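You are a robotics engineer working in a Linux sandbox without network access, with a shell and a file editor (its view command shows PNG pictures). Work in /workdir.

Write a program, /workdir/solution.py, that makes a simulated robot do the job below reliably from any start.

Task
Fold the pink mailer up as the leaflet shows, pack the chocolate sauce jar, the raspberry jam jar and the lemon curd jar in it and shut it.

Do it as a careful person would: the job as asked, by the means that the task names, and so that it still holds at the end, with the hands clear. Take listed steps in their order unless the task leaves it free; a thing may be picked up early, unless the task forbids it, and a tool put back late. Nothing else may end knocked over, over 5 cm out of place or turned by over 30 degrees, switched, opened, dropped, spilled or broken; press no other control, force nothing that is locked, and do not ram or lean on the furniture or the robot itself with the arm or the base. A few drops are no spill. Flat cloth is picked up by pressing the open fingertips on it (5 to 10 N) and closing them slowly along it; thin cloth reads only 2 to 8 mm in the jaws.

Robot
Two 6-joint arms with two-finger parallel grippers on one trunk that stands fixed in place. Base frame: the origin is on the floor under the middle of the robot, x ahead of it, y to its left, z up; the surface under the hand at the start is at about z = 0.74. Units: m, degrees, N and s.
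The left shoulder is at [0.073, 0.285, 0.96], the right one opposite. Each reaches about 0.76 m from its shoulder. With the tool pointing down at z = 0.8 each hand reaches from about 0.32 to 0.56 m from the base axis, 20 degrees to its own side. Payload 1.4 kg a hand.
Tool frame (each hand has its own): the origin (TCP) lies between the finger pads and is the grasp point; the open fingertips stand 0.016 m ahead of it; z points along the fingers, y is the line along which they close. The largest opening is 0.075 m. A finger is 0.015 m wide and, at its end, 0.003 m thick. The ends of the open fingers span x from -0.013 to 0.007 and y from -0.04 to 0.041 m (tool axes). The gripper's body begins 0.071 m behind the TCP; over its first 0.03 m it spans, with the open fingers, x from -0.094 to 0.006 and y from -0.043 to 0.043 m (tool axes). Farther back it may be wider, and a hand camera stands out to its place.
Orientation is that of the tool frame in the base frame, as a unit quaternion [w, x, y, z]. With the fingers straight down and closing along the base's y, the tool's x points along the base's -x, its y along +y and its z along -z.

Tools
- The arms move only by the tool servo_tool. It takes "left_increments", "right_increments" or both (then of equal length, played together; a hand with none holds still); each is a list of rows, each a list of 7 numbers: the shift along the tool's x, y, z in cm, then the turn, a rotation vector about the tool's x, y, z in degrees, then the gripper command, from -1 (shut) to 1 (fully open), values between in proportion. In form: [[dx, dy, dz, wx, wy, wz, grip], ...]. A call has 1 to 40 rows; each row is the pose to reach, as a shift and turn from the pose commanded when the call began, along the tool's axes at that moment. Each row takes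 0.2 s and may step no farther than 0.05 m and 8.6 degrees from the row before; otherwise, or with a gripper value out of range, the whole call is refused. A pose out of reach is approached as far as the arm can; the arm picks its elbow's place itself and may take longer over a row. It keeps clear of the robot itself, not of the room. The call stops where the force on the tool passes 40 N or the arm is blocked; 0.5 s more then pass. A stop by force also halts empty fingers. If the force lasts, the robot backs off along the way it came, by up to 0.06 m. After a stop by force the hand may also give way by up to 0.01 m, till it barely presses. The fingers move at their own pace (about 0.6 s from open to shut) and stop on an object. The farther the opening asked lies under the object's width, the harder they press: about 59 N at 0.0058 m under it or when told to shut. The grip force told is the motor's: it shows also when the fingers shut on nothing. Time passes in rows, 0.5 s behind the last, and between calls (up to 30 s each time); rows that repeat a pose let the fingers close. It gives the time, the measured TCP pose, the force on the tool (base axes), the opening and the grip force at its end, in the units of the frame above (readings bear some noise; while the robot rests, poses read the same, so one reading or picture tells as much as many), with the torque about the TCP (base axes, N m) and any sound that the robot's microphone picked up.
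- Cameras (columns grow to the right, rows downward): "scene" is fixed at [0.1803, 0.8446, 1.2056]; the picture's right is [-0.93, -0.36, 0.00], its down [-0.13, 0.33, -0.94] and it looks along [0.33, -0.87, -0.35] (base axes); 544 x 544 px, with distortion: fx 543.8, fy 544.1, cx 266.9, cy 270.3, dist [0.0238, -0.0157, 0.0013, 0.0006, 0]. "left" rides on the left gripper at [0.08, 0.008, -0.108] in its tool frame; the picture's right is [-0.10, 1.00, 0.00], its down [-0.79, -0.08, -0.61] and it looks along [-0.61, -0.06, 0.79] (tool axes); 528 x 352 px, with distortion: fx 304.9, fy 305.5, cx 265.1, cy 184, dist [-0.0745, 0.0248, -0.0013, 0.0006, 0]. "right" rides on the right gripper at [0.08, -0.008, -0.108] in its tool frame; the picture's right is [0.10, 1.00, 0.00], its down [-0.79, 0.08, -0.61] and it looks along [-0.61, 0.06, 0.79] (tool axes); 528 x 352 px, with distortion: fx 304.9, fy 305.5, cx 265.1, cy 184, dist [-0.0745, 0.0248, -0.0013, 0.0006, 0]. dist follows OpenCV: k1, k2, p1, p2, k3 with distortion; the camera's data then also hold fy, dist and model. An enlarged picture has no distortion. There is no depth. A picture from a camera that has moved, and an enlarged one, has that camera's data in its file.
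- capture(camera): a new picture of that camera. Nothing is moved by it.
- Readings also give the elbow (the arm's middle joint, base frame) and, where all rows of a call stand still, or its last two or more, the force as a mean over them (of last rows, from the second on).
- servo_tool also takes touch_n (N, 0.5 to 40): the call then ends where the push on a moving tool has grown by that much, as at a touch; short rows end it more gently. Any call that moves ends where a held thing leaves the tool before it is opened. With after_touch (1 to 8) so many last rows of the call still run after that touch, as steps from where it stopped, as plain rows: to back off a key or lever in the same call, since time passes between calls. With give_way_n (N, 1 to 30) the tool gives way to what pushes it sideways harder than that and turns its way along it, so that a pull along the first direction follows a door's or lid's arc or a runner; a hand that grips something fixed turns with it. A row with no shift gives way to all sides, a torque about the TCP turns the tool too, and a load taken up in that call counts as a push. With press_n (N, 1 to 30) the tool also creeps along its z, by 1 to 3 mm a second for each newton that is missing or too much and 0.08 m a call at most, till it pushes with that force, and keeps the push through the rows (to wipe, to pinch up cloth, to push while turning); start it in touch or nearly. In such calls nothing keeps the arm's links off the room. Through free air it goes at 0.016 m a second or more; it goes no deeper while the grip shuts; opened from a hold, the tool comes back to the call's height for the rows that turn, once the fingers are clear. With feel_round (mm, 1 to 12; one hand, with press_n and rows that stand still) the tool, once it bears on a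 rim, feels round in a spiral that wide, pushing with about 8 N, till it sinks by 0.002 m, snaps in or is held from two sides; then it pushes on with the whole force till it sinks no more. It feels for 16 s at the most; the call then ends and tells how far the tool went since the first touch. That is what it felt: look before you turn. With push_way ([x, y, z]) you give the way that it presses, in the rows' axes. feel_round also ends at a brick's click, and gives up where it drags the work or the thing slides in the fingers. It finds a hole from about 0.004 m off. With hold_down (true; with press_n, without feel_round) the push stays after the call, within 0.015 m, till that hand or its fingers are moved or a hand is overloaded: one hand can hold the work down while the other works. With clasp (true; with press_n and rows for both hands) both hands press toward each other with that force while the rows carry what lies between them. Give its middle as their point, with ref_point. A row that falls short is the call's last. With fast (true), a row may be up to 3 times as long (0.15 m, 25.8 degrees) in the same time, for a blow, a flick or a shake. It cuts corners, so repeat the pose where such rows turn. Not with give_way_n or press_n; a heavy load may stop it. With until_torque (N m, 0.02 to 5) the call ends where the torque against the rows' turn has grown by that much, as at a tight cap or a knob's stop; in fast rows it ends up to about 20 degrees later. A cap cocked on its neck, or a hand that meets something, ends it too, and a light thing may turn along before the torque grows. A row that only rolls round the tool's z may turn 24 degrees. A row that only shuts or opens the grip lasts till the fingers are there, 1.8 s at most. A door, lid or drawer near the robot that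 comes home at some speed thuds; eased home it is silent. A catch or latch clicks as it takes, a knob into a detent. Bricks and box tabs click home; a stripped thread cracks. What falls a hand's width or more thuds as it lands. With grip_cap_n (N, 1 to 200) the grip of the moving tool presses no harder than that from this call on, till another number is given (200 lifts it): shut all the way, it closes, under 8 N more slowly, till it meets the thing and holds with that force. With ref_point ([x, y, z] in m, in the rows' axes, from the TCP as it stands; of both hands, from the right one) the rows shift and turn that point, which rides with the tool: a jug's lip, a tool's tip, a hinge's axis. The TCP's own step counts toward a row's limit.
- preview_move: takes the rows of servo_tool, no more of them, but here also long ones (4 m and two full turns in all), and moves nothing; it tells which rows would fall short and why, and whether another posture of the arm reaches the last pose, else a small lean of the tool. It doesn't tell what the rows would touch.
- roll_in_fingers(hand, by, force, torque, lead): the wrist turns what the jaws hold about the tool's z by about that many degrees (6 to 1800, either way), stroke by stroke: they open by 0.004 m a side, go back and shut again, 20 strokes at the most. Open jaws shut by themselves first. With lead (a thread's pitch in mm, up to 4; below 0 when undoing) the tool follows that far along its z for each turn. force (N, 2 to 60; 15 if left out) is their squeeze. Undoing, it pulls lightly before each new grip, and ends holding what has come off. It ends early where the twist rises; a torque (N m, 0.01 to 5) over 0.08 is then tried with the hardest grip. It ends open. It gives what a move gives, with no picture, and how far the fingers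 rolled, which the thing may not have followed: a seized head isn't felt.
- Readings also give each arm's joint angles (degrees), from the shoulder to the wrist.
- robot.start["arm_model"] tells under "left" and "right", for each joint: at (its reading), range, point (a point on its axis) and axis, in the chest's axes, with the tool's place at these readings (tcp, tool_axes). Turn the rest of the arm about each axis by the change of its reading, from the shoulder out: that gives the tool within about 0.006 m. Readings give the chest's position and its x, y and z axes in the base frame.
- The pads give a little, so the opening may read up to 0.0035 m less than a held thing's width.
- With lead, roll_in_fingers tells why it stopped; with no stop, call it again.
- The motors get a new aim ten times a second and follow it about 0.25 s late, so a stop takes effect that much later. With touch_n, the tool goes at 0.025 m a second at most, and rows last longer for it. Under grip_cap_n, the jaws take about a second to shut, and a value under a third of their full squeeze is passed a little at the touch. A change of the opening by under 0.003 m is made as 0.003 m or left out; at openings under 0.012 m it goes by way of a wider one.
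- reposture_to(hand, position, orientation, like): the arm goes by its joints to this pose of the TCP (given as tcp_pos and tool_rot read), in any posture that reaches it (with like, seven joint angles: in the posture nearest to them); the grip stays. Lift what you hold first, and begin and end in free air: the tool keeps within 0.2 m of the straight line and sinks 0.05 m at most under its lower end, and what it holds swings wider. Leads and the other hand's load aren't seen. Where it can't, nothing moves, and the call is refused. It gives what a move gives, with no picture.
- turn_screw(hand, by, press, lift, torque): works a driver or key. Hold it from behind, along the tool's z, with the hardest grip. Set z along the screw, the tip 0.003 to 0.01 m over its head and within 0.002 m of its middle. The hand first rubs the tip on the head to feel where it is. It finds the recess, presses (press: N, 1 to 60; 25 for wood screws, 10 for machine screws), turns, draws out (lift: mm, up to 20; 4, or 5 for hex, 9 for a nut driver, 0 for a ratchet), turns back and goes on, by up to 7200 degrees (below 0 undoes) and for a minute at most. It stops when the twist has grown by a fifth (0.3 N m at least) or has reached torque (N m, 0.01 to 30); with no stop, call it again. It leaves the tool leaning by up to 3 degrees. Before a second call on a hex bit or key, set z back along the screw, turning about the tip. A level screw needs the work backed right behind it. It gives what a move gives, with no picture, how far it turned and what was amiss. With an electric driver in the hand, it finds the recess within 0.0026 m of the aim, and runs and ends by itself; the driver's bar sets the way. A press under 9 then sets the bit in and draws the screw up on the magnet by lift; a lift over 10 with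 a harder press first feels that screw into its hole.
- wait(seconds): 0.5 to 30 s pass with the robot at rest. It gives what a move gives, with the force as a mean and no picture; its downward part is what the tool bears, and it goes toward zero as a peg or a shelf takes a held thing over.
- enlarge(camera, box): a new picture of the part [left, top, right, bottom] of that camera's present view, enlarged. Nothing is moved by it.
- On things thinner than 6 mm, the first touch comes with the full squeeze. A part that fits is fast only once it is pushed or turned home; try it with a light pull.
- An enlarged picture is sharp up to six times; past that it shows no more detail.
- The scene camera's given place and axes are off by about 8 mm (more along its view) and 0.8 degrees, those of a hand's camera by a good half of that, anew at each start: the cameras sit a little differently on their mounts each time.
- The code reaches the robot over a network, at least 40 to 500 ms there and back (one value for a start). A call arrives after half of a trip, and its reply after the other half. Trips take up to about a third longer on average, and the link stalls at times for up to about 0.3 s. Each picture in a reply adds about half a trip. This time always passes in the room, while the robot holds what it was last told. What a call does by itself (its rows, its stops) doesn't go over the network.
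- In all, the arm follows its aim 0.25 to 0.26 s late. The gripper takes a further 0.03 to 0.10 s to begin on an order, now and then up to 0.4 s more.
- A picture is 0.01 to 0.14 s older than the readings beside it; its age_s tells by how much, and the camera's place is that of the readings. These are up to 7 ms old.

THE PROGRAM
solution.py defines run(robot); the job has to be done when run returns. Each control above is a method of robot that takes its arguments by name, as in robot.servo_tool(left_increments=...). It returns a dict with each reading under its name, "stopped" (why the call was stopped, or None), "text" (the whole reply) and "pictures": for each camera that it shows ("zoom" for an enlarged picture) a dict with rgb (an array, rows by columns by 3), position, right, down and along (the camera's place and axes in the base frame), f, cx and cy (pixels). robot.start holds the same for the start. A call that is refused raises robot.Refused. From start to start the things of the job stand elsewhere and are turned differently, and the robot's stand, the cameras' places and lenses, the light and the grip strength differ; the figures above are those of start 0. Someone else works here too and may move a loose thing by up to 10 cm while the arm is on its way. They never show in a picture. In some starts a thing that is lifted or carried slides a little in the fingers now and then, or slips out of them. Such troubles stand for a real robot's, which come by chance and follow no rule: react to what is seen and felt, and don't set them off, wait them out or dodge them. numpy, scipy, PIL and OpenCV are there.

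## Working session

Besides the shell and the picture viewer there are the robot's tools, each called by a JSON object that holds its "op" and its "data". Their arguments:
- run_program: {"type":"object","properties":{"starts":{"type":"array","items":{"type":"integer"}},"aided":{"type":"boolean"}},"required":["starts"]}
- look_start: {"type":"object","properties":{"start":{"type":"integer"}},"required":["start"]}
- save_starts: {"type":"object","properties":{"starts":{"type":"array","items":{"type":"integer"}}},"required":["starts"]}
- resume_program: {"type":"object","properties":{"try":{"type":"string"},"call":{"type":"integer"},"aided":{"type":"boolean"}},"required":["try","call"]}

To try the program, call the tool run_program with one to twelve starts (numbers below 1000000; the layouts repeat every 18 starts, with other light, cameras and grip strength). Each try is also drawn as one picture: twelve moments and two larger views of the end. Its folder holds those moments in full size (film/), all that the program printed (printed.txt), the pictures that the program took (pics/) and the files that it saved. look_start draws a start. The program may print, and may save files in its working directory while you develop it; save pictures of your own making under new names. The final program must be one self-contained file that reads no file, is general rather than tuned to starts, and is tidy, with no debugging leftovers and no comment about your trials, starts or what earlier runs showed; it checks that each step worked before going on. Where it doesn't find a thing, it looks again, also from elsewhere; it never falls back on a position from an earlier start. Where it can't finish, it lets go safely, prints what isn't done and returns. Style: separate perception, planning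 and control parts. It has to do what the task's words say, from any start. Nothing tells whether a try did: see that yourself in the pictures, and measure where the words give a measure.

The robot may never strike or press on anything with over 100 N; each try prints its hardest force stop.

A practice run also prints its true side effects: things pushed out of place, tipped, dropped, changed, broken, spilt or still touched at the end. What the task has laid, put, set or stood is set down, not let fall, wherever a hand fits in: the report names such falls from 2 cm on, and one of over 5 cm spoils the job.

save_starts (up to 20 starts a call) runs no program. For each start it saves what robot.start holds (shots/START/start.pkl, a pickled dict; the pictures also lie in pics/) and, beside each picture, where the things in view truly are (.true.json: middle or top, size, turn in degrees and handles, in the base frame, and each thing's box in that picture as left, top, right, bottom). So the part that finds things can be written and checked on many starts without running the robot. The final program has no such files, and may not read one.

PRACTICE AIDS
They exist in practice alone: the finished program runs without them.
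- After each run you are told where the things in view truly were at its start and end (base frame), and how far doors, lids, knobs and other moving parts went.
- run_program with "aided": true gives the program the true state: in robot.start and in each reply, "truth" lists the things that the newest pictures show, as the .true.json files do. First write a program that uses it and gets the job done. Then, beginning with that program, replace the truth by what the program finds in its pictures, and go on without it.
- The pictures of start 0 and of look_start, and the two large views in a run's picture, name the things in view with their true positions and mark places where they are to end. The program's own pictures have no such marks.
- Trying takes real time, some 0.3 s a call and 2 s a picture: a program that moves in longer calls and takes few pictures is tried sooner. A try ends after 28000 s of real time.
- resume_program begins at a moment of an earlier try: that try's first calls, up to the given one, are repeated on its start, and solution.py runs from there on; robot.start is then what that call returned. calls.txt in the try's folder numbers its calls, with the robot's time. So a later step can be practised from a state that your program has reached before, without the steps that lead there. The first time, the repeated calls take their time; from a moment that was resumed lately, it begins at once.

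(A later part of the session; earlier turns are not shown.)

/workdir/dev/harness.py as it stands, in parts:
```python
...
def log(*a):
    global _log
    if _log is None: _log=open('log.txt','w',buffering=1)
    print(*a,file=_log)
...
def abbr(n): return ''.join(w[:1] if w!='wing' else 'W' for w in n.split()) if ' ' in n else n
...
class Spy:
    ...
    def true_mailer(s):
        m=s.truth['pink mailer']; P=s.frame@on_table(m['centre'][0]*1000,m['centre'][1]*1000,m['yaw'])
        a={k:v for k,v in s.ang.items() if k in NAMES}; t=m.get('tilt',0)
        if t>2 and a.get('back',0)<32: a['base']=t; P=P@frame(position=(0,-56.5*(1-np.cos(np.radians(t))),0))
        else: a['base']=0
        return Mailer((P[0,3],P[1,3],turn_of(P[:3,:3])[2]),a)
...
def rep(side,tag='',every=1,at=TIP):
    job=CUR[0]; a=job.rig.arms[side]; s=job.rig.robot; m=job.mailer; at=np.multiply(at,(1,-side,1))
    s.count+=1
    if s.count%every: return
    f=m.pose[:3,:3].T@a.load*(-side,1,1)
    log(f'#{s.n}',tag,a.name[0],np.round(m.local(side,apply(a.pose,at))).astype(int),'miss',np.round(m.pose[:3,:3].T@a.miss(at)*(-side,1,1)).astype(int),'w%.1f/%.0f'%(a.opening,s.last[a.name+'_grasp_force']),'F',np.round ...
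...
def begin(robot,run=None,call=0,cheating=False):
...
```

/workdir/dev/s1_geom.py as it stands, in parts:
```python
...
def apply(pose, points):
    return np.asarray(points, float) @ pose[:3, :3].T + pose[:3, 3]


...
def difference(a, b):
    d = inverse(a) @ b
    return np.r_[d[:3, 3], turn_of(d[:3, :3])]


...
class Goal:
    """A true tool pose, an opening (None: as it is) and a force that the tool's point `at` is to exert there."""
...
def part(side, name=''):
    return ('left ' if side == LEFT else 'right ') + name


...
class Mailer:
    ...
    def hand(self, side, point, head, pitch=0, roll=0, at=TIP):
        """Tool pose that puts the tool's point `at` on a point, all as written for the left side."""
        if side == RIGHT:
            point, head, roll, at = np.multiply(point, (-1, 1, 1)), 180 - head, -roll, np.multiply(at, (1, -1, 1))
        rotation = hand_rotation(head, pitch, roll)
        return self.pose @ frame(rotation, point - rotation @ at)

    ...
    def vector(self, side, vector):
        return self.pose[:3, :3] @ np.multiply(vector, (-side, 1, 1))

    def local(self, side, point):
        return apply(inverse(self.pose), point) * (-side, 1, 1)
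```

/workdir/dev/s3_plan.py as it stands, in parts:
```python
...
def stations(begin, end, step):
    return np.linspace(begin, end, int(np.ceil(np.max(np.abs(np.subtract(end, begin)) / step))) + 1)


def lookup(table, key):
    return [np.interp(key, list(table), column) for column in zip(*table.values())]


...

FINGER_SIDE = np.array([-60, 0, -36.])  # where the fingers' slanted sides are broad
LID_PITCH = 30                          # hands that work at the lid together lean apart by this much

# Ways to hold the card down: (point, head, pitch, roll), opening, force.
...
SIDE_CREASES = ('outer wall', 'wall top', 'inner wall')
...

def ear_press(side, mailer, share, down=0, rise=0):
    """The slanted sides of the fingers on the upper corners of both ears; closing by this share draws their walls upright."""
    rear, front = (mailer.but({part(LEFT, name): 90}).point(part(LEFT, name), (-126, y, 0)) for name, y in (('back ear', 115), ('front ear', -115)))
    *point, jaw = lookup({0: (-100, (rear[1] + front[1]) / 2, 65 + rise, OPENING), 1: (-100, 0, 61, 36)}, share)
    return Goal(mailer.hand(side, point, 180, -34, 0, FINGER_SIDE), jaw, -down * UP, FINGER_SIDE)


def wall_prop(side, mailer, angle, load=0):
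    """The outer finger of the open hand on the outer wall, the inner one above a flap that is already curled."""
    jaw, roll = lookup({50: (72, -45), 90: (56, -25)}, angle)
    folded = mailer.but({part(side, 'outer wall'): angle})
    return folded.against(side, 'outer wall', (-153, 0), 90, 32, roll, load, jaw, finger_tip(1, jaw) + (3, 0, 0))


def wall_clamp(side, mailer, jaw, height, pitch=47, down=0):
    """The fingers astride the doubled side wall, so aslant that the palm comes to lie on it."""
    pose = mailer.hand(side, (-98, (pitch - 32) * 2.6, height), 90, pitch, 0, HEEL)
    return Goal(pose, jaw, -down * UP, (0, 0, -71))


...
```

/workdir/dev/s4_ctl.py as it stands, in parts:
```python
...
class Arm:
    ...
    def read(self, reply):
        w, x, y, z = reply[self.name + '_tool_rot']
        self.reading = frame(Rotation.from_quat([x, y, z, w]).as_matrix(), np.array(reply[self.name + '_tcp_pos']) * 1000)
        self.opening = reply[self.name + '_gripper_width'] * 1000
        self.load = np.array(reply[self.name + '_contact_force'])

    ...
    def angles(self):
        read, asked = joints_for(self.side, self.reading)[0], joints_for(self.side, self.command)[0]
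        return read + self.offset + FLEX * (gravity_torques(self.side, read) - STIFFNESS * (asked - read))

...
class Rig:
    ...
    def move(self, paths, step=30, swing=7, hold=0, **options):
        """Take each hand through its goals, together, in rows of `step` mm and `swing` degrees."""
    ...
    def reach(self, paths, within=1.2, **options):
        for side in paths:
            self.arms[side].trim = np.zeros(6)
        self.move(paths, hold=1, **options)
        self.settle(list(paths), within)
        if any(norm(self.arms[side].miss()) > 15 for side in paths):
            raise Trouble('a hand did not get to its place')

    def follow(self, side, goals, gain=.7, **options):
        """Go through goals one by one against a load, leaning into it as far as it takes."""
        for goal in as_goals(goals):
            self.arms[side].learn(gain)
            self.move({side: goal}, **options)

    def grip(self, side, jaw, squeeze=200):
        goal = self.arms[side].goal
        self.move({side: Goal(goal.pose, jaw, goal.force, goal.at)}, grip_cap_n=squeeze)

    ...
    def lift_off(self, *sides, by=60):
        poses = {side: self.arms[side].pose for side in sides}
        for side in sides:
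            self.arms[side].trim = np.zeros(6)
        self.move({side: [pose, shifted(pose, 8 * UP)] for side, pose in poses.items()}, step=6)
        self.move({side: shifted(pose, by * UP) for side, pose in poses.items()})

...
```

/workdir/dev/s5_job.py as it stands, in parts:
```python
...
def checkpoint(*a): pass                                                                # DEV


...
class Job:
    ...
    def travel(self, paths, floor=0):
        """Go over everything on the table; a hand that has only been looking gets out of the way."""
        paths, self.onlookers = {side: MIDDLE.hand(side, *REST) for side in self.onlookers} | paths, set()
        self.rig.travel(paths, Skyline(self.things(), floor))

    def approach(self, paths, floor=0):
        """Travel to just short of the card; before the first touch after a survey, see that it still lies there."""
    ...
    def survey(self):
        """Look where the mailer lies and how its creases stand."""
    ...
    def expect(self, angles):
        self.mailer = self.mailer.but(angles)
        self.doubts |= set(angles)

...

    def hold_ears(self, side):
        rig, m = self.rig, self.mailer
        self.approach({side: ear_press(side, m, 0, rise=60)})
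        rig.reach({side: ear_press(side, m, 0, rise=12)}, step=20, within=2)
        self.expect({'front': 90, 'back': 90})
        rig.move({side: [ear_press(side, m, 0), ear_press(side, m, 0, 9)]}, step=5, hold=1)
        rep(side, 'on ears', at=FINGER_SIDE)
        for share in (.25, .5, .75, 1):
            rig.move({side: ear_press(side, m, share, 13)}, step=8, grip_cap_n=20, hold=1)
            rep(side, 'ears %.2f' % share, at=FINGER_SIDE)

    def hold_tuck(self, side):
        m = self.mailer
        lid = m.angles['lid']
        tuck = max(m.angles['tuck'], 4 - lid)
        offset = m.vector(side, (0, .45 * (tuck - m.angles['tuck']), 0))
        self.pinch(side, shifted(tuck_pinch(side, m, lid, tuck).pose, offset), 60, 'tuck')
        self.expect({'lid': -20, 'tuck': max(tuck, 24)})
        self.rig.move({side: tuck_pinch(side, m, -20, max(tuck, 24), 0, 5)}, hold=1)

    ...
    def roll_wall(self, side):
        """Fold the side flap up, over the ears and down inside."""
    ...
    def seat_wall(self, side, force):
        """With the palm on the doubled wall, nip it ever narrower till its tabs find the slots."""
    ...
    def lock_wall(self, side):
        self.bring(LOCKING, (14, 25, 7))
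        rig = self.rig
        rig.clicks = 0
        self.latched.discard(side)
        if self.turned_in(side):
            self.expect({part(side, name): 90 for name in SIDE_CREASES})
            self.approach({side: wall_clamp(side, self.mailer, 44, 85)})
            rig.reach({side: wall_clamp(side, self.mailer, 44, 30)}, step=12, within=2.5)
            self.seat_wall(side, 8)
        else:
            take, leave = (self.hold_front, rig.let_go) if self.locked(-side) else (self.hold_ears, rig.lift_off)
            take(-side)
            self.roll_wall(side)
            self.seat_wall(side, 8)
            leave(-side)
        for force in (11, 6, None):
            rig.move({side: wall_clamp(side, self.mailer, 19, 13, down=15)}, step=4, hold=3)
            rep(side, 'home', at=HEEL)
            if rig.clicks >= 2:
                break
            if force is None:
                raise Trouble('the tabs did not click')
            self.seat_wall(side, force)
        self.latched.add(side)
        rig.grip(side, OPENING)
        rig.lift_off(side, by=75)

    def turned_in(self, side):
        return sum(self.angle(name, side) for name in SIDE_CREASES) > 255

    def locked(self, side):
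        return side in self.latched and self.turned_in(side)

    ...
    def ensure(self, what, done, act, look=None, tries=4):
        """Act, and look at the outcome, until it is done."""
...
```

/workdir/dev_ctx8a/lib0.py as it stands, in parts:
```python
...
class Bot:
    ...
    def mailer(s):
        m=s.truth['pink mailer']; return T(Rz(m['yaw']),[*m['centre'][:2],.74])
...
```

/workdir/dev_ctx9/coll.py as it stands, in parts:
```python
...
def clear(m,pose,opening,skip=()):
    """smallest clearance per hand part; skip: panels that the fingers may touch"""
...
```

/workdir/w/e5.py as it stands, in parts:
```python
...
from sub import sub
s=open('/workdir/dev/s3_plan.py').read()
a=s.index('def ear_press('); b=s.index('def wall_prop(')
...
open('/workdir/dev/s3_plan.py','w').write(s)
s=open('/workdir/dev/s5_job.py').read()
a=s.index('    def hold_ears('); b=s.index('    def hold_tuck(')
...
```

{"op": "resume_program", "data": {"try": "075_start231", "call": 491, "aided": true}}

```text
start 231: the program ran to its end; ended at 951 s after 87 calls; force stops 0; side effects: none; picture: runs/081_start231/film.png
truly, at the start (base frame, m): pink mailer middle [0.298, -0.132, 0.741], turned -78.0 degrees; chocolate sauce jar middle [0.478, -0.273, 0.759], turned -43.0 degrees; pink mailer inside top [0.302, -0.131, 0.743], turned -78.0 degrees; raspberry jam jar middle [0.485, 0.124, 0.759], turned -174.0 degrees; lemon curd jar middle [0.496, -0.522, 0.759], turned 85.0 degrees; pink mailer left outer wall middle [0.269, 0.0, 0.741], turned to -0.0 degrees (shut 90.0, open 0.0); pink mailer left wall top middle [0.261, 0.034, 0.741], turned to 0.0 degrees (shut 90.0, open 0.0); pink mailer right inner wall middle [0.342, -0.331, 0.741],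 turned to 0.0 degrees (shut 90.0, open 0.0); pink mailer left back ear middle [0.356, 0.009, 0.741], turned to 0.0 degrees (shut 90.0, open 0.0); pink mailer left inner wall middle [0.254, 0.067, 0.741], turned to 0.0 degrees (shut 90.0, open 0.0); pink mailer right wall top middle [0.334, -0.298, 0.741], turned to 0.0 degrees (shut 90.0, open 0.0); pink mailer front wall middle [0.212, -0.151, 0.741], turned to 0.0 degrees (shut 90.0, open 0.0); pink mailer back wall middle [0.384, -0.113, 0.741], turned to -0.0 degrees (shut 90.0, open 0.0); pink mailer right outer wall middle [0.327, -0.264, 0.741], turned to -0.0 degrees (shut 90.0, open 0.0); pink mailer right front ear middle [0.24, -0.273, 0.741], turned to -0.0 degrees (shut 90.0, open 0.0); pink mailer left lid wing middle [0.444, 0.018, 0.741], turned to 0.0 degrees (shut 90.0, open 0.0)
truly, at the end (base frame, m): pink mailer middle [0.352, 0.048, 0.741], turned -88.0 degrees; chocolate sauce jar middle [0.454, -0.332, 0.759], turned 19.0 degrees; pink mailer inside top [0.356, 0.048, 0.743], turned -88.0 degrees; raspberry jam jar middle [0.443, 0.385, 0.759], turned -174.0 degrees; lemon curd jar middle [0.496, -0.522, 0.759], turned 85.0 degrees; pink mailer left back ear middle [0.386, 0.15, 0.775], turned to 88.9 degrees (shut 90.0, open 0.0); pink mailer left lid wing middle [0.426, 0.166, 0.858], turned to -1.4 degrees (shut 90.0, open 0.0); pink mailer left front ear middle [0.311, 0.148, 0.776], turned to 88.2 degrees (shut 90.0, open 0.0); pink mailer left outer wall middle [0.348, 0.178, 0.759], turned to 33.0 degrees (shut 90.0, open 0.0); pink mailer left wall top middle [0.347, 0.207, 0.778], turned to -0.6 degrees (shut 90.0, open 0.0); pink mailer lid middle [0.429, 0.05, 0.858], turned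 to -0.9 degrees (shut 90.0, open 0.0); pink mailer left inner wall middle [0.346, 0.236, 0.796], turned to -0.3 degrees (shut 90.0, open 0.0); pink mailer back wall middle [0.413, 0.05, 0.773], turned to 80.4 degrees (shut 90.0, open 0.0); pink mailer front wall middle [0.289, 0.046, 0.772], turned to 79.3 degrees (shut 90.0, open 0.0); pink mailer tuck flap middle [0.444, 0.051, 0.939], turned to 0.0 degrees (shut 90.0, open 0.0); pink mailer right inner wall middle [0.357, -0.129, 0.81], turned to 1.1 degrees (shut 90.0, open 0.0)
truly, parts that move: pink mailer left outer wall turns from 90 (shut) to 0 (open) degrees: -0 at the start, -0 to 43.1 on the way, 33 at the end; pink mailer left wall top turns from 90 (shut) to 0 (open) degrees: 0 at the start, -0.6 to 1.2 on the way, -0.6 at the end; pink mailer right inner wall turns from 90 (shut) to 0 (open) degrees: 0 at the start, 0 to 1.3 on the way, 1.1 at the end; pink mailer left back ear turns from 90 (shut) to 0 (open) degrees: 0 at the start, 0 to 93.6 on the way, 88.9 at the end; pink mailer left inner wall turns from 90 (shut) to 0 (open) degrees: 0 at the start, -0.3 to 1.2 on the way, -0.3 at the end; pink mailer right wall top turns from 90 (shut) to 0 (open) degrees: 0 at the start, 0 to 1.3 on the way, 1.3 at the end; pink mailer front wall turns from 90 (shut) to 0 (open) degrees: 0 at the start, 0 to 92.4 on the way, 79.3 at the end; pink mailer back wall turns from 90 (shut) to 0 (open) degrees: -0 at the start, -0 to 92.4 on the way, 80.4 at the end
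```

```bash
cd /workdir; cat runs/081_start231/log.txt | cut -c1-220
```

```text
V1 0 y-4 z61 w53 b78 f79 | y-3 z61 w46 b79 f82 | y-0 z58 w35 b81 f89 | y-1 z57 w28 b82 f92 | y-1 z57 w28 b82 f92 ears 92 90 [360.  45. -91.]
V1 -3 y-1 z61 w53 b90 f79 | y2 z60 w43 b90 f83 | y3 z58 w36 b90 f88 | y3 z55 w28 b92 f92 | y3 z55 w28 b92 f92 ears 92 90 [359.  45. -90.]
V2 -3 y-8 z63 w75 b83 f76 | y-7 z63 w66 b80 f80 | y-3 z62 w55 b79 f89 | y-6 z61 w43 b79 f92 | y-6 z61 w43 b79 f92 ears 92 88 [360.  45. -90.]
V3 -3 y-1 z63 w68 b80 f78 | y-1 z63 w58 b80 f82 | y1 z61 w48 b81 f90 | y-3 z60 w35 b80 f92 | y-1 z60 w35 b80 f92 ears 91 88 [360.  45. -90.]
V1 0 y1 z61 w53 b89 f79 | y2 z60 w46 b89 f81 | y3 z57 w35 b90 f88 | y3 z55 w28 b91 f92 | y3 z55 w28 b91 f92 ears 92 90 [359.  45. -90.]
V2 0 y-1 z64 w74 b82 f78 | y-2 z64 w65 b82 f82 | y1 z62 w54 b83 f90 | y-1 z61 w44 b81 f92 | y-3 z60 w41 b80 f92 ears 92 89 [360.  45. -90.]
V3 0 y1 z63 w68 b85 f78 | y0 z63 w57 b89 f82 | y3 z60 w44 b91 f91 | y1 z59 w35 b80 f92 | y1 z59 w35 b80 f92 ears 88 88 [359.  45. -90.]
V1 3 y8 z62 w53 b86 f79 | y7 z61 w44 b91 f79 | y9 z60 w36 b92 f79 | y14 z60 w27 b92 f79 | y13 z60 w27 b92 f79 ears 88 88 [357.  45. -90.]
V2 3 y-1 z63 w75 b84 f77 | y0 z64 w65 b86 f82 | y-0 z62 w55 b90 f88 | y5 z60 w42 b92 f82 | y5 z60 w42 b92 f81 ears 89 88 [356.  45. -90.]
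V3 3 y3 z63 w68 b85 f79 | y2 z62 w56 b91 f83 | y5 z60 w46 b92 f81 | y13 z60 w34 b92 f79 | y13 z60 w34 b92 f79 ears 89 88 [355.  45. -89.]
```

```bash
cd /workdir && cat > solution.py <<'EOF'
import sys; sys.path.insert(0,'/workdir/dev')
from harness import *
def press(side,mailer,table,share,down=0,rise=0,pull=0,lean=0):
    y,z,jaw=lookup(table,share)
    pose = mailer.hand(side, (-100, y, z + rise), 180, -34, 0, (-19,0,0))
    return Goal(pose, jaw, mailer.vector(side,(0,-pull,-down)), (-19, side*lean*(jaw/2+2.5), 0))
@guarded
def run(robot):
    job=begin(robot,'075_start231',491); rig=job.rig; side=LEFT; m0=job.mailer; s=rig.robot
    def st():
        a=rig.arms[side]; m=s.true_mailer(); p=m.local(side,apply(a.pose,(-19,0,0)))
        return 'y%.0f z%.0f w%.0f b%.0f f%.0f'%(p[1],p[2],a.opening,s.ang['back'],s.ang['front'])
    V0={0:(21,66,53),.33:(6,61,53),1:(0,52,27)}; V1={0:(11,64,53),1:(0,52,27)}
    def V(y,j,e=27): return {0:(y,62,j),1:(0,52,e)}
    job.travel({side: press(side, m0, V0, 0, rise=60)})
    trials=[('V0',V0,0,13,2,.5,.4)]
    for y,j,e in ((6,53,27),(3,53,27),(0,53,27),(-3,53,27),(11,45,24),(7,45,24),(3,45,24),(0,45,24)): trials+=[('y%d j%d'%(y,j),V(y,j,e),0,13,2,.5,.4)]
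    trials+=[('y3 dy3',V(3,53),3,13,2,.5,.4),('y3 dy-3',V(3,53),-3,13,2,.5,.4),('y3 pull0',V(3,53),0,13,0,.5,.4)]
    for name,V,dy,F,pull,lean,gain in trials:
        t=s.true_mailer(); m=m0.at(t.place+(dy,0,0)); out=[]
        rig.reach({side: press(side, m, V, 0, rise=14)}, step=20, within=1.5)
        rig.move({side: [press(side, m, V, 0), press(side, m, V, 0, 6, lean=1)]}, step=5, hold=1); out.append(st())
        for share in (.33,.67,1):
            rig.follow(side, press(side, m, V, share, F, 0, pull, lean), gain, step=8, grip_cap_n=15, hold=1); out.append(st())
        rig.move({side: rig.arms[side].goal},hold=10); out.append(st())
        rig.lift_off(side,by=30)
        log(name,dy,' | '.join(out),'ears %.0f %.0f'%(s.ang['left back ear'],s.ang['left front ear']),np.round(s.true_mailer().place))
EOF
```

```text
(no output)
```

{"op": "resume_program", "data": {"try": "075_start231", "call": 491, "aided": true}}

```text
start 231: the program ran to its end; ended at 990 s after 110 calls; force stops 0; side effects: none; picture: runs/082_start231/film.png
truly, at the start (base frame, m): pink mailer middle [0.298, -0.132, 0.741], turned -78.0 degrees; chocolate sauce jar middle [0.478, -0.273, 0.759], turned -43.0 degrees; pink mailer inside top [0.302, -0.131, 0.743], turned -78.0 degrees; raspberry jam jar middle [0.485, 0.124, 0.759], turned -174.0 degrees; lemon curd jar middle [0.496, -0.522, 0.759], turned 85.0 degrees; pink mailer left outer wall middle [0.269, 0.0, 0.741], turned to -0.0 degrees (shut 90.0, open 0.0); pink mailer left wall top middle [0.261, 0.034, 0.741], turned to 0.0 degrees (shut 90.0, open 0.0); pink mailer right inner wall middle [0.342, -0.331, 0.741], turned to 0.0 degrees (shut 90.0, open 0.0); pink mailer left back ear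 middle [0.356, 0.009, 0.741], turned to 0.0 degrees (shut 90.0, open 0.0); pink mailer left inner wall middle [0.254, 0.067, 0.741], turned to 0.0 degrees (shut 90.0, open 0.0); pink mailer right wall top middle [0.334, -0.298, 0.741], turned to 0.0 degrees (shut 90.0, open 0.0); pink mailer front wall middle [0.212, -0.151, 0.741], turned to 0.0 degrees (shut 90.0, open 0.0); pink mailer back wall middle [0.384, -0.113, 0.741], turned to -0.0 degrees (shut 90.0, open 0.0); pink mailer right outer wall middle [0.327, -0.264, 0.741], turned to -0.0 degrees (shut 90.0, open 0.0); pink mailer right front ear middle [0.24, -0.273, 0.741], turned to -0.0 degrees (shut 90.0, open 0.0); pink mailer left lid wing middle [0.444, 0.018, 0.741], turned to 0.0 degrees (shut 90.0, open 0.0)
truly, at the end (base frame, m): pink mailer middle [0.345, 0.05, 0.741], turned -88.0 degrees; chocolate sauce jar middle [0.454, -0.332, 0.759], turned 19.0 degrees; pink mailer inside top [0.349, 0.05, 0.743], turned -88.0 degrees; raspberry jam jar middle [0.443, 0.385, 0.759], turned -174.0 degrees; lemon curd jar middle [0.496, -0.522, 0.759], turned 85.0 degrees; pink mailer left back ear middle [0.379, 0.15, 0.775], turned to 92.4 degrees (shut 90.0, open 0.0); pink mailer left front ear middle [0.305, 0.148, 0.776], turned to 90.4 degrees (shut 90.0, open 0.0); pink mailer left lid wing middle [0.418, 0.168, 0.858], turned to 0.6 degrees (shut 90.0, open 0.0); pink mailer left outer wall middle [0.341, 0.18, 0.759], turned to 33.0 degrees (shut 90.0, open 0.0); pink mailer left wall top middle [0.34, 0.209, 0.778], turned to -0.8 degrees (shut 90.0, open 0.0); pink mailer left inner wall middle [0.339, 0.238, 0.796], turned to -0.5 degrees (shut 90.0, open 0.0); pink mailer lid middle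 [0.422, 0.052, 0.858], turned to -0.8 degrees (shut 90.0, open 0.0); pink mailer back wall middle [0.407, 0.052, 0.773], turned to 80.4 degrees (shut 90.0, open 0.0); pink mailer front wall middle [0.283, 0.048, 0.772], turned to 79.4 degrees (shut 90.0, open 0.0); pink mailer tuck flap middle [0.437, 0.053, 0.939], turned to 0.0 degrees (shut 90.0, open 0.0); pink mailer right inner wall middle [0.351, -0.127, 0.811], turned to 1.1 degrees (shut 90.0, open 0.0)
truly, parts that move: pink mailer left outer wall turns from 90 (shut) to 0 (open) degrees: -0 at the start, -0 to 43.1 on the way, 33 at the end; pink mailer left wall top turns from 90 (shut) to 0 (open) degrees: 0 at the start, -0.9 to 1.2 on the way, -0.8 at the end; pink mailer right inner wall turns from 90 (shut) to 0 (open) degrees: 0 at the start, 0 to 1.3 on the way, 1.1 at the end; pink mailer left back ear turns from 90 (shut) to 0 (open) degrees: 0 at the start, 0 to 96.8 on the way, 92.4 at the end; pink mailer left inner wall turns from 90 (shut) to 0 (open) degrees: 0 at the start, -0.5 to 1.2 on the way, -0.5 at the end; pink mailer right wall top turns from 90 (shut) to 0 (open) degrees: 0 at the start, 0 to 1.3 on the way, 1.3 at the end; pink mailer front wall turns from 90 (shut) to 0 (open) degrees: 0 at the start, 0 to 92.4 on the way, 79.4 at the end; pink mailer back wall turns from 90 (shut) to 0 (open) degrees: -0 at the start, -0 to 92.4 on the way, 80.4 at the end
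```

```bash
cd /workdir; cat runs/082_start231/log.txt | cut -c1-220
```

```text
V0 0 y18 z65 w53 b68 f79 | y-2 z62 w53 b86 f79 | y0 z60 w42 b85 f88 | y2 z57 w28 b82 f92 | y2 z57 w28 b82 f92 ears 92 90 [359.  45. -90.]
y6 j53 0 y3 z61 w53 b84 f78 | y3 z60 w44 b85 f82 | y3 z58 w36 b87 f86 | y3 z54 w25 b90 f92 | y4 z55 w27 b89 f91 ears 92 90 [358.  45. -90.]
y3 j53 0 y3 z61 w53 b80 f80 | y2 z60 w43 b83 f83 | y3 z58 w35 b84 f87 | y3 z55 w26 b88 f92 | y3 z55 w26 b88 f92 ears 92 90 [357.  45. -90.]
y0 j53 0 y-0 z61 w53 b80 f80 | y0 z61 w46 b80 f84 | y1 z58 w35 b82 f90 | y1 z56 w28 b82 f92 | y1 z56 w28 b82 f92 ears 92 90 [356.  45. -90.]
y-3 j53 0 y-1 z62 w53 b80 f81 | y2 z60 w44 b80 f88 | y2 z58 w37 b82 f92 | y-1 z57 w27 b80 f92 | y-1 z57 w27 b80 f92 ears 92 89 [355.  46. -90.]
y11 j45 0 y2 z59 w45 b91 f79 | y3 z59 w38 b92 f81 | y4 z57 w32 b92 f85 | y5 z55 w25 b92 f85 | y5 z55 w25 b92 f85 ears 92 90 [355.  46. -90.]
y7 j45 0 y2 z59 w45 b85 f79 | y3 z59 w38 b86 f82 | y3 z57 w30 b87 f86 | y3 z54 w22 b89 f90 | y3 z54 w22 b89 f90 ears 92 90 [353.  47. -90.]
y3 j45 0 y2 z60 w45 b81 f80 | y2 z59 w38 b82 f82 | y2 z57 w30 b84 f86 | y1 z55 w25 b86 f89 | y1 z55 w25 b86 f89 ears 92 90 [352.  47. -90.]
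y0 j45 0 y2 z59 w45 b81 f81 | y1 z59 w38 b82 f83 | y0 z56 w30 b85 f87 | y0 z54 w24 b87 f90 | y1 z55 w24 b86 f90 ears 92 90 [351.  47. -90.]
y3 dy3 3 y0 z61 w53 b89 f79 | y-0 z60 w44 b91 f82 | y3 z58 w37 b92 f87 | y5 z56 w27 b92 f85 | y5 z56 w27 b92 f85 ears 92 90 [350.  47. -89.]
y3 dy-3 -3 y0 z62 w53 b80 f80 | y1 z60 w43 b80 f86 | y1 z58 w35 b82 f90 | y-1 z56 w28 b82 f92 | y-1 z56 w28 b82 f92 ears 92 90 [348.  47. -89.]
y3 pull0 0 y2 z61 w53 b82 f78 | y3 z60 w43 b84 f82 | y4 z58 w35 b87 f87 | y3 z55 w28 b90 f91 | y3 z55 w28 b90 f91 ears 92 90 [348.  47. -89.]
```

```bash
cd /workdir && cat > w/e6.py <<'EOF'
import sys,re; sys.path.insert(0,'/workdir/dev')
from sub import sub
s=open('/workdir/dev/s3_plan.py').read()
a=s.index('def ear_press('); b=s.index('def wall_prop(')
s=s[:a]+'''def ear_press(side, mailer, share, down=0, rise=0):
    """The fingers' slanted sides on the upper edges of both ears; closing them by this share draws the walls upright."""
    lean = max(80 - mailer.angles['back'], 0)
    y, z, jaw = lookup({0: (6 + .7 * lean, 62 + .15 * lean, 45), 1: (0, 52, 23)}, share)
    pose = mailer.hand(side, (-100, y, z + rise), 180, -34, 0, FINGER_SIDE)
    rear = np.array([0, side * (jaw / 2 + 2.5), 0])
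    return Goal(pose, jaw, mailer.vector(side, (0, -1.5 * (share > 0), -down)), FINGER_SIDE + rear / (1 + (share > 0)))


'''+s[b:]
s=s.replace('''
FINGER_SIDE = np.array([-60, 0, -36.])  # where the fingers' slanted sides are broad
''','''FINGER_SIDE = np.array([-19, 0, 0.])    # on the fingers' slanted sides
''')
open('/workdir/dev/s3_plan.py','w').write(s)
s=open('/workdir/dev/s5_job.py').read()
a=s.index('    def hold_ears('); b=s.index('    def hold_tuck(')
s=s[:a]+'''    def hold_ears(self, side):
        """Hold the front and back walls upright by their ears; a first stroke only raises the back wall."""
        rig = self.rig
        self.approach({side: ear_press(side, self.mailer, 0, rise=60)})
        for first in (True, False):
            m = self.mailer
            rig.reach({side: ear_press(side, m, 0, rise=14)}, step=20, within=1.5)
            self.expect({'front': 90, 'back': 90})
            rig.move({side: [ear_press(side, m, 0), ear_press(side, m, 0, 6)]}, step=5, hold=1)
            rig.follow(side, [ear_press(side, m, share, 13) for share in (.33, .67, 1)], .4, step=8, grip_cap_n=15, hold=1)
            rep(side, 'ears', at=FINGER_SIDE)
            if first:
                rig.lift_off(side, by=25)

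'''+s[b:]
a=s.index('        if self.turned_in(side):\n            self.expect'); b=s.index('        for force in (11, 6, None):')
s=s[:a]+'''        take, leave = (self.hold_front, rig.let_go) if self.locked(-side) else (self.hold_ears, rig.lift_off)
        take(-side)
        if self.turned_in(side):
            self.expect({part(side, name): 90 for name in SIDE_CREASES})
            self.travel({side: wall_clamp(side, self.mailer, 44, 85)})
            rig.reach({side: wall_clamp(side, self.mailer, 44, 30)}, step=12, within=2.5)
        else:
            self.roll_wall(side)
        self.seat_wall(side, 8)
        leave(-side)
'''+s[b:]
open('/workdir/dev/s5_job.py','w').write(s)
EOF
python3 w/e6.py && sed -n 70,80p dev/s3_plan.py && python3 dev/dry.py 15 | cut -c1-170 | grep -E "lock|rais"
cat > solution.py <<'EOF'
import sys; sys.path.insert(0,'/workdir/dev')
from harness import *
@guarded
def run(robot):
    job=begin(robot,'075_start231',491)
    job.ensure('locking', lambda: job.locked(RIGHT), lambda: job.lock_wall(RIGHT),tries=2)
    job.latched.clear(); rig=job.rig; side=RIGHT
    job.hold_ears(LEFT)
    job.expect({part(side, name): 90 for name in SIDE_CREASES})
    job.travel({side: wall_clamp(side, job.mailer, 44, 85)})
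    rig.reach({side: wall_clamp(side, job.mailer, 44, 30)}, step=12, within=2.5)
    job.seat_wall(side, 8); rig.lift_off(LEFT); rig.grip(side,OPENING); rig.lift_off(side,by=75); job.survey(); checkpoint(job,'x')
EOF
```

```text
    return [np.interp(key, list(table), column) for column in zip(*table.values())]


def backed(pose, by):
    return nudge(pose, (0, 0, -by, 0, 0, 0))


# ----------------------------------------------------------------------------------------------
# Planning: strokes on the card
# ----------------------------------------------------------------------------------------------
HEEL = np.array([4, 0, 16.])            # the corner of the fingertips that touches first when the hand is pitched
raising the left outer wall        jar 19 cf 30 gd  44 leaf 164 y  489 | jar182 cf 33 gd  55 leaf 259 y -303 gap (107, 'finger', 'hand') rows 125
raising the right outer wall       jar169 cf 30 gd  53 leaf 257 y  393 | jar 25 cf 31 gd  44 leaf 213 y -392 gap (104, 'hand', 'finger') rows 124
locking the right inner wall       jar110 cf 17 gd  63 leaf 184 y  393 | jar 66 cf 31 gd  20 leaf 168 y -382 gap (86, 'cam', 'hand') rows 225
locking the left inner wall        jar 56 cf 26 gd  16 leaf 167 y  477 | jar182 cf 33 gd  54 leaf 255 y -303 gap (72, 'hand', 'hand') rows 164
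```

{"op": "resume_program", "data": {"try": "075_start231", "call": 491, "aided": true}}

```text
start 231: the program ran to its end; ended at 1002 s after 129 calls; force stops 0; side effects: none; picture: runs/083_start231/film.png
truly, at the start (base frame, m): pink mailer middle [0.298, -0.132, 0.741], turned -78.0 degrees; chocolate sauce jar middle [0.478, -0.273, 0.759], turned -43.0 degrees; pink mailer inside top [0.302, -0.131, 0.743], turned -78.0 degrees; raspberry jam jar middle [0.485, 0.124, 0.759], turned -174.0 degrees; lemon curd jar middle [0.496, -0.522, 0.759], turned 85.0 degrees; pink mailer left outer wall middle [0.269, 0.0, 0.741], turned to -0.0 degrees (shut 90.0, open 0.0); pink mailer left wall top middle [0.261, 0.034, 0.741], turned to 0.0 degrees (shut 90.0, open 0.0); pink mailer right inner wall middle [0.342, -0.331, 0.741], turned to 0.0 degrees (shut 90.0, open 0.0); pink mailer left back ear middle [0.356, 0.009, 0.741], turned to 0.0 degrees (shut 90.0, open 0.0); pink mailer left inner wall middle [0.254, 0.067, 0.741], turned to 0.0 degrees (shut 90.0, open 0.0); pink mailer right wall top middle [0.334, -0.298, 0.741], turned to 0.0 degrees (shut 90.0, open 0.0); pink mailer front wall middle [0.212, -0.151, 0.741], turned to 0.0 degrees (shut 90.0, open 0.0); pink mailer back wall middle [0.384, -0.113, 0.741], turned to -0.0 degrees (shut 90.0, open 0.0); pink mailer right outer wall middle [0.327, -0.264, 0.741], turned to -0.0 degrees (shut 90.0, open 0.0); pink mailer right front ear middle [0.24, -0.273, 0.741], turned to -0.0 degrees (shut 90.0, open 0.0); pink mailer left lid wing middle [0.444, 0.018, 0.741], turned to 0.0 degrees (shut 90.0, open 0.0)
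truly, at the end (base frame, m): pink mailer middle [0.355, 0.021, 0.741], turned -85.0 degrees; chocolate sauce jar middle [0.454, -0.332, 0.759], turned 19.0 degrees; pink mailer inside top [0.359, 0.022, 0.743], turned -85.0 degrees; raspberry jam jar middle [0.443, 0.385, 0.759], turned -174.0 degrees; lemon curd jar middle [0.496, -0.522, 0.759], turned 85.0 degrees; pink mailer right lid wing middle [0.42, -0.089, 0.86], turned to -0.7 degrees (shut 90.0, open 0.0); pink mailer left lid wing middle [0.402, 0.141, 0.86], turned to 0.2 degrees (shut 90.0, open 0.0); pink mailer left inner wall middle [0.34, 0.209, 0.796], turned to -1.5 degrees (shut 90.0, open 0.0); pink mailer right wall top middle [0.362, -0.079, 0.805], turned to 88.8 degrees (shut 90.0, open 0.0); pink mailer left wall top middle [0.342, 0.179, 0.779], turned to -1.5 degrees (shut 90.0, open 0.0); pink mailer right outer wall middle [0.363, -0.082, 0.773], turned to 89.6 degrees (shut 90.0, open 0.0); pink mailer right inner wall middle [0.362, -0.075, 0.774], turned to 90.5 degrees (shut 90.0, open 0.0); pink mailer right front ear middle [0.33, -0.081, 0.772], turned to 89.5 degrees (shut 90.0, open 0.0); pink mailer right back ear middle [0.393, -0.076, 0.771], turned to 89.5 degrees (shut 90.0, open 0.0); pink mailer left outer wall middle [0.344, 0.151, 0.759], turned to 33.9 degrees (shut 90.0, open 0.0); pink mailer tuck flap middle [0.412, 0.026, 0.942], turned to -0.3 degrees (shut 90.0, open 0.0)
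truly, parts that move: pink mailer left outer wall turns from 90 (shut) to 0 (open) degrees: -0 at the start, -0 to 43.1 on the way, 33.9 at the end; pink mailer left wall top turns from 90 (shut) to 0 (open) degrees: 0 at the start, -1.7 to 1.2 on the way, -1.5 at the end; pink mailer right inner wall turns from 90 (shut) to 0 (open) degrees: 0 at the start, 0 to 110.5 on the way, 90.5 at the end; pink mailer left back ear turns from 90 (shut) to 0 (open) degrees: 0 at the start, 0 to 103.8 on the way, 92.2 at the end; pink mailer left inner wall turns from 90 (shut) to 0 (open) degrees: 0 at the start, -1.6 to 1.2 on the way, -1.5 at the end; pink mailer right wall top turns from 90 (shut) to 0 (open) degrees: 0 at the start, 0 to 98.2 on the way, 88.8 at the end; pink mailer front wall turns from 90 (shut) to 0 (open) degrees: 0 at the start, 0 to 92.1 on the way, 88.5 at the end; pink mailer back wall turns from 90 (shut) to 0 (open) degrees: -0 at the start, -0 to 91.3 on the way, 90.6 at the end
```

```bash
cd /workdir; cat runs/083_start231/log.txt | grep -vE "sweep|roll" | cut -c1-220
```

```text
-- locking 1
   glance 0.73 0.99 1737 [ 1.5  1.1 -0. ]
#500 ears l [-101    5   54] miss [ 1 -5 -2] w22.6/0 F [-1  1 14] (361 45 -91) low:31 front:92 back:86 row:44
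#507 ears l [-99   2  54] miss [-1 -2 -2] w22.6/0 F [ 1  2 14] (359 46 -91) low:31 lbe:96 front:90 back:86 row:44
#529 tilted r [-88  36  25] miss [-10   3  -2] w30.0/0 F [ 2  0 -1] (361 47 -89) low:31 riw:56 lbe:100 rwt:98 front:90 back:88 row:89 lfe:96
#530 narrow r [-90  40  27] miss [-8 -1 -4] w18.8/1 F [ 0 -1  0] (363 49 -88) low:32 riw:91 lbe:104 rwt:76 front:91 back:88 row:89 lfe:99
#531 palm r [-88  44  22] miss [-10  -5  -7] w19.2/4 F [1 0 6] (363 49 -88) low:32 riw:88 lbe:104 rwt:81 front:91 back:89 row:89 lfe:99
#532 STOP stopped in row 1 (right hand): the held thing left the tool; the commanded pose is now the measured one
#534 nipped 12 r [-91  39  16] miss [-7  0 -1] w16.4/0 F [1 0 8] (368 52 -91) low:34 riw:109 rwt:70 front:91 back:89 row:90
#536 nipped 10 r [-90  39  16] miss [-8  0 -1] w15.2/0 F [1 0 7] (368 52 -91) low:34 riw:109 rwt:70 front:91 back:89 row:90
#538 nipped 9 r [-90  39  16] miss [-8  0 -1] w14.0/0 F [2 1 8] (368 52 -91) low:34 riw:106 rwt:70 front:91 back:89 row:90
#540 nipped 8 r [-90  39  16] miss [-8  0 -1] w12.8/0 F [ 0  0 11] (368 52 -91) low:34 riw:109 rwt:70 front:91 back:89 row:90
#542 nipped 7 r [-90  39  16] miss [-8  0 -1] w11.8/0 F [1 1 8] (368 52 -91) low:34 riw:108 rwt:70 front:91 back:89 row:90
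#544 nipped 6 r [-90  40  16] miss [-8 -1 -1] w11.6/1 F [2 1 8] (368 52 -91) low:34 riw:108 rwt:70 front:91 back:89 row:90
#546 nipped 4 r [-90  39  16] miss [-8  0 -1] w11.6/1 F [2 0 6] (368 52 -91) low:34 riw:108 rwt:70 front:91 back:89 row:90
#550 home r [-89  40  16] miss [-9 -1 -3] w18.6/0 F [ 0 -1 16] (368 53 -90) low:34 riw:106 rwt:70 front:91 back:82 row:90
#551 tilted r [-101   33   15] miss [3 6 8] w29.6/0 F [ 0 -1 -1] (361 40 -89) low:34 riw:107 rwt:70 front:91 back:82 row:90
#552 narrow r [-101   34   16] miss [3 5 7] w18.6/0 F [1 1 1] (361 41 -89) low:34 riw:107 rwt:70 front:91 back:82 row:90
#553 palm r [-98  38  16] miss [ 0  1 -1] w18.6/0 F [-1  0 12] (361 41 -89) low:34 riw:106 rwt:70 front:91 back:82 row:90
#555 nipped 12 r [-99  38  16] miss [ 1  1 -1] w16.6/0 F [ 0  0 10] (362 41 -90) low:34 riw:106 rwt:70 front:91 back:82 row:90
#557 nipped 10 r [-99  38  16] miss [ 1  1 -1] w14.6/0 F [ 0  0 12] (362 41 -90) low:35 riw:107 rwt:70 front:91 back:82 row:90
#559 nipped 9 r [-99  38  16] miss [ 1  1 -1] w14.2/0 F [ 0  0 14] (362 42 -90) low:35 riw:109 rwt:70 front:91 back:82 row:90
#561 nipped 8 r [-99  38  16] miss [ 1  1 -1] w12.8/0 F [-1 -1 11] (362 43 -90) low:36 riw:107 rwt:72 front:91 back:83 row:90
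#563 nipped 7 r [-99  38  15] miss [1 1 0] w11.6/0 F [1 1 9] (362 43 -89) low:36 riw:103 rwt:76 front:91 back:83 row:90
#565 nipped 6 r [-98  38  15] miss [0 1 0] w11.6/0 F [ 1  1 10] (361 43 -89) low:36 riw:100 rwt:80 front:91 back:83 row:90
#566  > heard: click, click
#567 nipped 4 r [-98  38  15] miss [0 1 0] w11.6/0 F [ 1  0 11] (361 43 -89) low:37 riw:99 rwt:80 front:91 back:87 row:90
#569 home r [-95  38  14] miss [-3  1 -1] w18.4/0 F [ 1  0 16] (361 42 -89) low:37 riw:94 rwt:87 front:91 back:88 row:90
   survey 0.81 0.98
== CK 582 locking t=931.0 (358 33 -87) low:34 riw:90 rwt:89 front:91 back:88 row:90
   error [ 0.2 -1.6 -0.7] rfe+4 rbe+4
   glance 0.76 0.99 1548 [-0.4  1.4 -0. ]
#593 ears l [-99   3  54] miss [-1 -3 -2] w23.8/0 F [-1  2 13] (358 33 -87) low:32 riw:91 lbe:98 rwt:89 front:88 back:91 row:90
#600 ears l [-100    6   55] miss [ 0 -6 -3] w24.0/0 F [-1  2 16] (358 33 -87) low:33 riw:91 lbe:98 rwt:89 front:88 back:91 row:90
#604 tilted r [-98  39  22] miss [0 0 1] w29.6/0 F [ 0 -2  0] (358 33 -87) low:33 riw:91 lbe:98 rwt:89 front:88 back:91 row:90
#605 narrow r [-98  38  21] miss [0 1 2] w18.6/0 F [0 0 0] (358 33 -87) low:33 riw:91 lbe:98 rwt:89 front:88 back:91 row:90
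#606 palm r [-97  39  14] miss [-1  0  1] w18.6/0 F [0 0 9] (358 33 -87) low:33 riw:91 lbe:98 rwt:89 front:88 back:91 row:90
   survey 0.81 0.98
== CK 620 x t=1001.9 (358 17 -86) low:34 riw:90 rwt:89 front:88 back:91 row:90
   error [-0.9 -1.1 -1.1] rfe+5 rbe+4
```

```bash
cd /workdir; cat runs/076_start231/solution.py | head -40; grep -vE "sweep|roll|ears" runs/076_start231/log.txt | cut -c1-150 | tail -50; ls runs | grep -E "06[2-9]|07[0-3]"
```

```text
import sys; sys.path.insert(0,'/workdir/dev')
from harness import *
@guarded
def run(robot):
    job=begin(robot,'075_start231',491)
    for side in (RIGHT,LEFT): job.ensure('locking', lambda: job.locked(side), lambda: job.lock_wall(side),tries=2)
-- locking 1
   glance 0.75 0.99 1735 [ 1.7  1.5 -0. ]
#524 tilted r [-89  36  23] miss [-9  3  0] w30.0/0 F [2 1 0] (362 45 -90) low:32 riw:79 lbe:99 rwt:76 front:88 back:82 row:88 lfe:98
#525 narrow r [-93  40  25] miss [-5 -1 -2] w18.8/1 F [0 0 0] (363 47 -89) low:32 riw:94 lbe:101 rwt:74 front:88 back:82 row:89 lfe:100
#526 palm r [-91  42  16] miss [-7 -3 -1] w19.0/2 F [1 1 5] (363 47 -89) low:32 riw:92 lbe:101 rwt:78 front:88 back:82 row:89 lfe:100
#529 nipped r [-94  41  16] miss [-4 -2 -1] w17.2/2 F [1 0 8] (363 45 -90) low:33 riw:97 rwt:75 front:88 back:82 row:89
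#530 STOP stopped in row 5 (right hand): the held thing left the tool; the commanded pose is now the measured one
#531 nipped r [-92  41  17] miss [-6 -2 -2] w14.0/0 F [2 1 9] (367 50 -91) low:33 riw:107 rwt:70 front:88 back:82 row:90
#532 nipped r [-93  40  17] miss [-5 -1 -2] w12.0/0 F [2 0 7] (367 50 -91) low:33 riw:108 rwt:70 front:88 back:82 row:90
#534 home r [-90  41  17] miss [-8 -2 -4] w18.8/0 F [ 1  1 16] (366 48 -91) low:33 riw:107 rwt:70 front:88 back:82 row:90
#535 tilted r [-103   33   16] miss [5 6 7] w29.8/0 F [ 0  1 -1] (362 34 -91) low:33 riw:107 rwt:70 front:88 back:82 row:90
#536 narrow r [-103   34   17] miss [5 5 6] w18.8/0 F [-1  0  0] (362 41 -91) low:33 riw:107 rwt:70 front:88 back:82 row:90
#537 palm r [-99  38  16] miss [ 1  1 -1] w18.6/0 F [ 0  0 12] (362 41 -91) low:33 riw:107 rwt:70 front:88 back:82 row:90
#538 nipped r [-98  37  15] miss [0 2 0] w17.0/0 F [ 1  0 10] (361 43 -91 tilt2) low:33 riw:109 rwt:69 front:88 back:82 row:90
#539 nipped r [-97  38  16] miss [-1  1 -1] w14.0/0 F [ 1 -1 10] (361 45 -90) low:33 riw:106 rwt:70 front:88 back:82 row:90
#540 nipped r [-95  38  16] miss [-3  1 -1] w11.6/0 F [0 0 9] (361 47 -90) low:33 riw:108 rwt:71 front:88 back:83 row:90
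#542 home r [-92  40  16] miss [-6 -1 -3] w18.4/0 F [ 2  1 15] (360 46 -90) low:33 riw:101 rwt:78 front:88 back:83 row:90
#543  > heard: click, click
#543 tilted r [-104   32   16] miss [6 7 7] w30.4/0 F [ 0  0 -1] (356 32 -90) low:33 riw:99 rwt:80 front:88 back:87 row:90
#544 narrow r [-103   33   17] miss [5 6 6] w18.6/0 F [1 0 0] (356 40 -90) low:33 riw:99 rwt:80 front:88 back:88 row:90
#545 palm r [-100   36   14] miss [2 3 1] w18.6/0 F [0 1 7] (356 40 -90) low:33 riw:99 rwt:80 front:88 back:88 row:90
#547 home r [-98  38  14] miss [ 0  1 -1] w18.4/0 F [ 0 -1 16] (356 40 -90) low:33 riw:94 rwt:86 front:88 back:88 row:90
   survey 0.82 0.98
== CK 560 locking t=926.9 (354 31 -89) low:34 riw:93 rwt:87 front:88 back:88 row:90
   error [ 0.2 -0.9 -0.2] rfe+4 rbe+4
-- locking 1
   glance 0.75 0.98 1187 [-1.6  1.   0.3]
#565 pinched front wall r [-61 -56  36] miss [ 0 -1 -1] w2.2/55 F [0 1 1] (356 30 -89) low:34 riw:93 rwt:87 front:88 back:88 row:90
#589 tilted l [-90  34  22] miss [-8  5  1] w30.2/1 F [ 0 -1  1] (357 29 -90) lwt:98 liw:55
#590 narrow l [-95  41  26] miss [-3 -2 -3] w19.2/2 F [0 1 0] (359 28 -90) lwt:83 liw:83
#591 palm l [-94  46  23] miss [-4 -7 -8] w19.6/5 F [1 0 7] (359 28 -90) lwt:84 liw:83
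#595  > heard: click, click
#595 nipped l [-99  38  13] miss [1 1 2] w16.4/0 F [2 0 4] (356 31 -89) lwt:83 liw:96
#597 home l [-97  39  14] miss [-1  0 -1] w19.6/0 F [ 0  0 15] (356 32 -89) 
   survey 0.80 0.98
== CK 608 locking t=1004.6 (352 44 -91) 
   error [ 0.7 -1.2 -0.2] rfe+4 rbe+4
062_start17
063_start17
064_start17
065_start17
066_start17
067_start17
068_start17
069_start17
070_start0
070_start1
070_start10
070_start11
070_start2
070_start3
070_start4
070_start5
070_start6
070_start7
070_start8
070_start9
071_start17
072_start0
073_start1
```

```bash
cd /workdir && cat > solution.py <<'EOF'
import sys; sys.path.insert(0,'/workdir/dev')
from harness import *
@guarded
def run(robot):
    job=begin(robot,'075_start231',491); rig=job.rig; side=RIGHT; s=rig.robot; arm=rig.arms[side]
    def st(tag):
        t=s.true_mailer(); d=difference(wall_clamp(side,t,0,15).pose,arm.pose); R=t.pose[:3,:3].T@arm.pose[:3,:3]
        log(s.n,tag,'w%.1f/%.0f'%(arm.opening,s.last['right_grasp_force']),np.round(arm.load),np.round(s.last['right_moment'],2),np.round(t.local(side,apply(arm.pose,HEEL)),1),'yaw %.1f roll %.1f'%(np.degrees(R[1,1]),np.degrees(R[2,1])),*('%s %.1f'%(abbr(k),s.ang[k]) for k in ('right outer wall','right wall top','right inner wall','back','front')),'sum %.1f'%(s.ang['right wall top']+s.ang['right inner wall']))
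    job.hold_ears(LEFT); job.roll_wall(side); m=job.mailer
    rig.move({side: wall_clamp(side, m, 30, 23)}, step=4, swing=3, hold=1); st('tilted')
    rig.nip(side, stations(18, 14, 1.4)); st('narrow')
    rig.move({side: [wall_clamp(side, m, None, 15), wall_clamp(side, m, None, 15, down=6)]}, step=4, hold=1); st('palm')
    rig.grip(side,12); st('nip12'); rig.grip(side,17); st('slack')
    rig.grip(side,4); st('hard')
    for k in range(2):
        rig.move({side: Goal(arm.pose,4,-6*UP,(0,0,-71))},hold=2); st('adopted')
    felt=arm.pose
    rig.grip(side,13); st('slack')
    rig.move({side: Goal(felt,13,-15*UP,(0,0,-71))},step=4,hold=1); st('lean')
    for jaw in (10,9.3,8.6,8,7,6,4):
        if rig.clicks<2:
            rig.grip(side,jaw); st('nip %.1f'%jaw); rig.grip(side,13.5); st('   slack')
    rig.lift_off(LEFT); st('left off')
EOF
```

```text
(no output)
```

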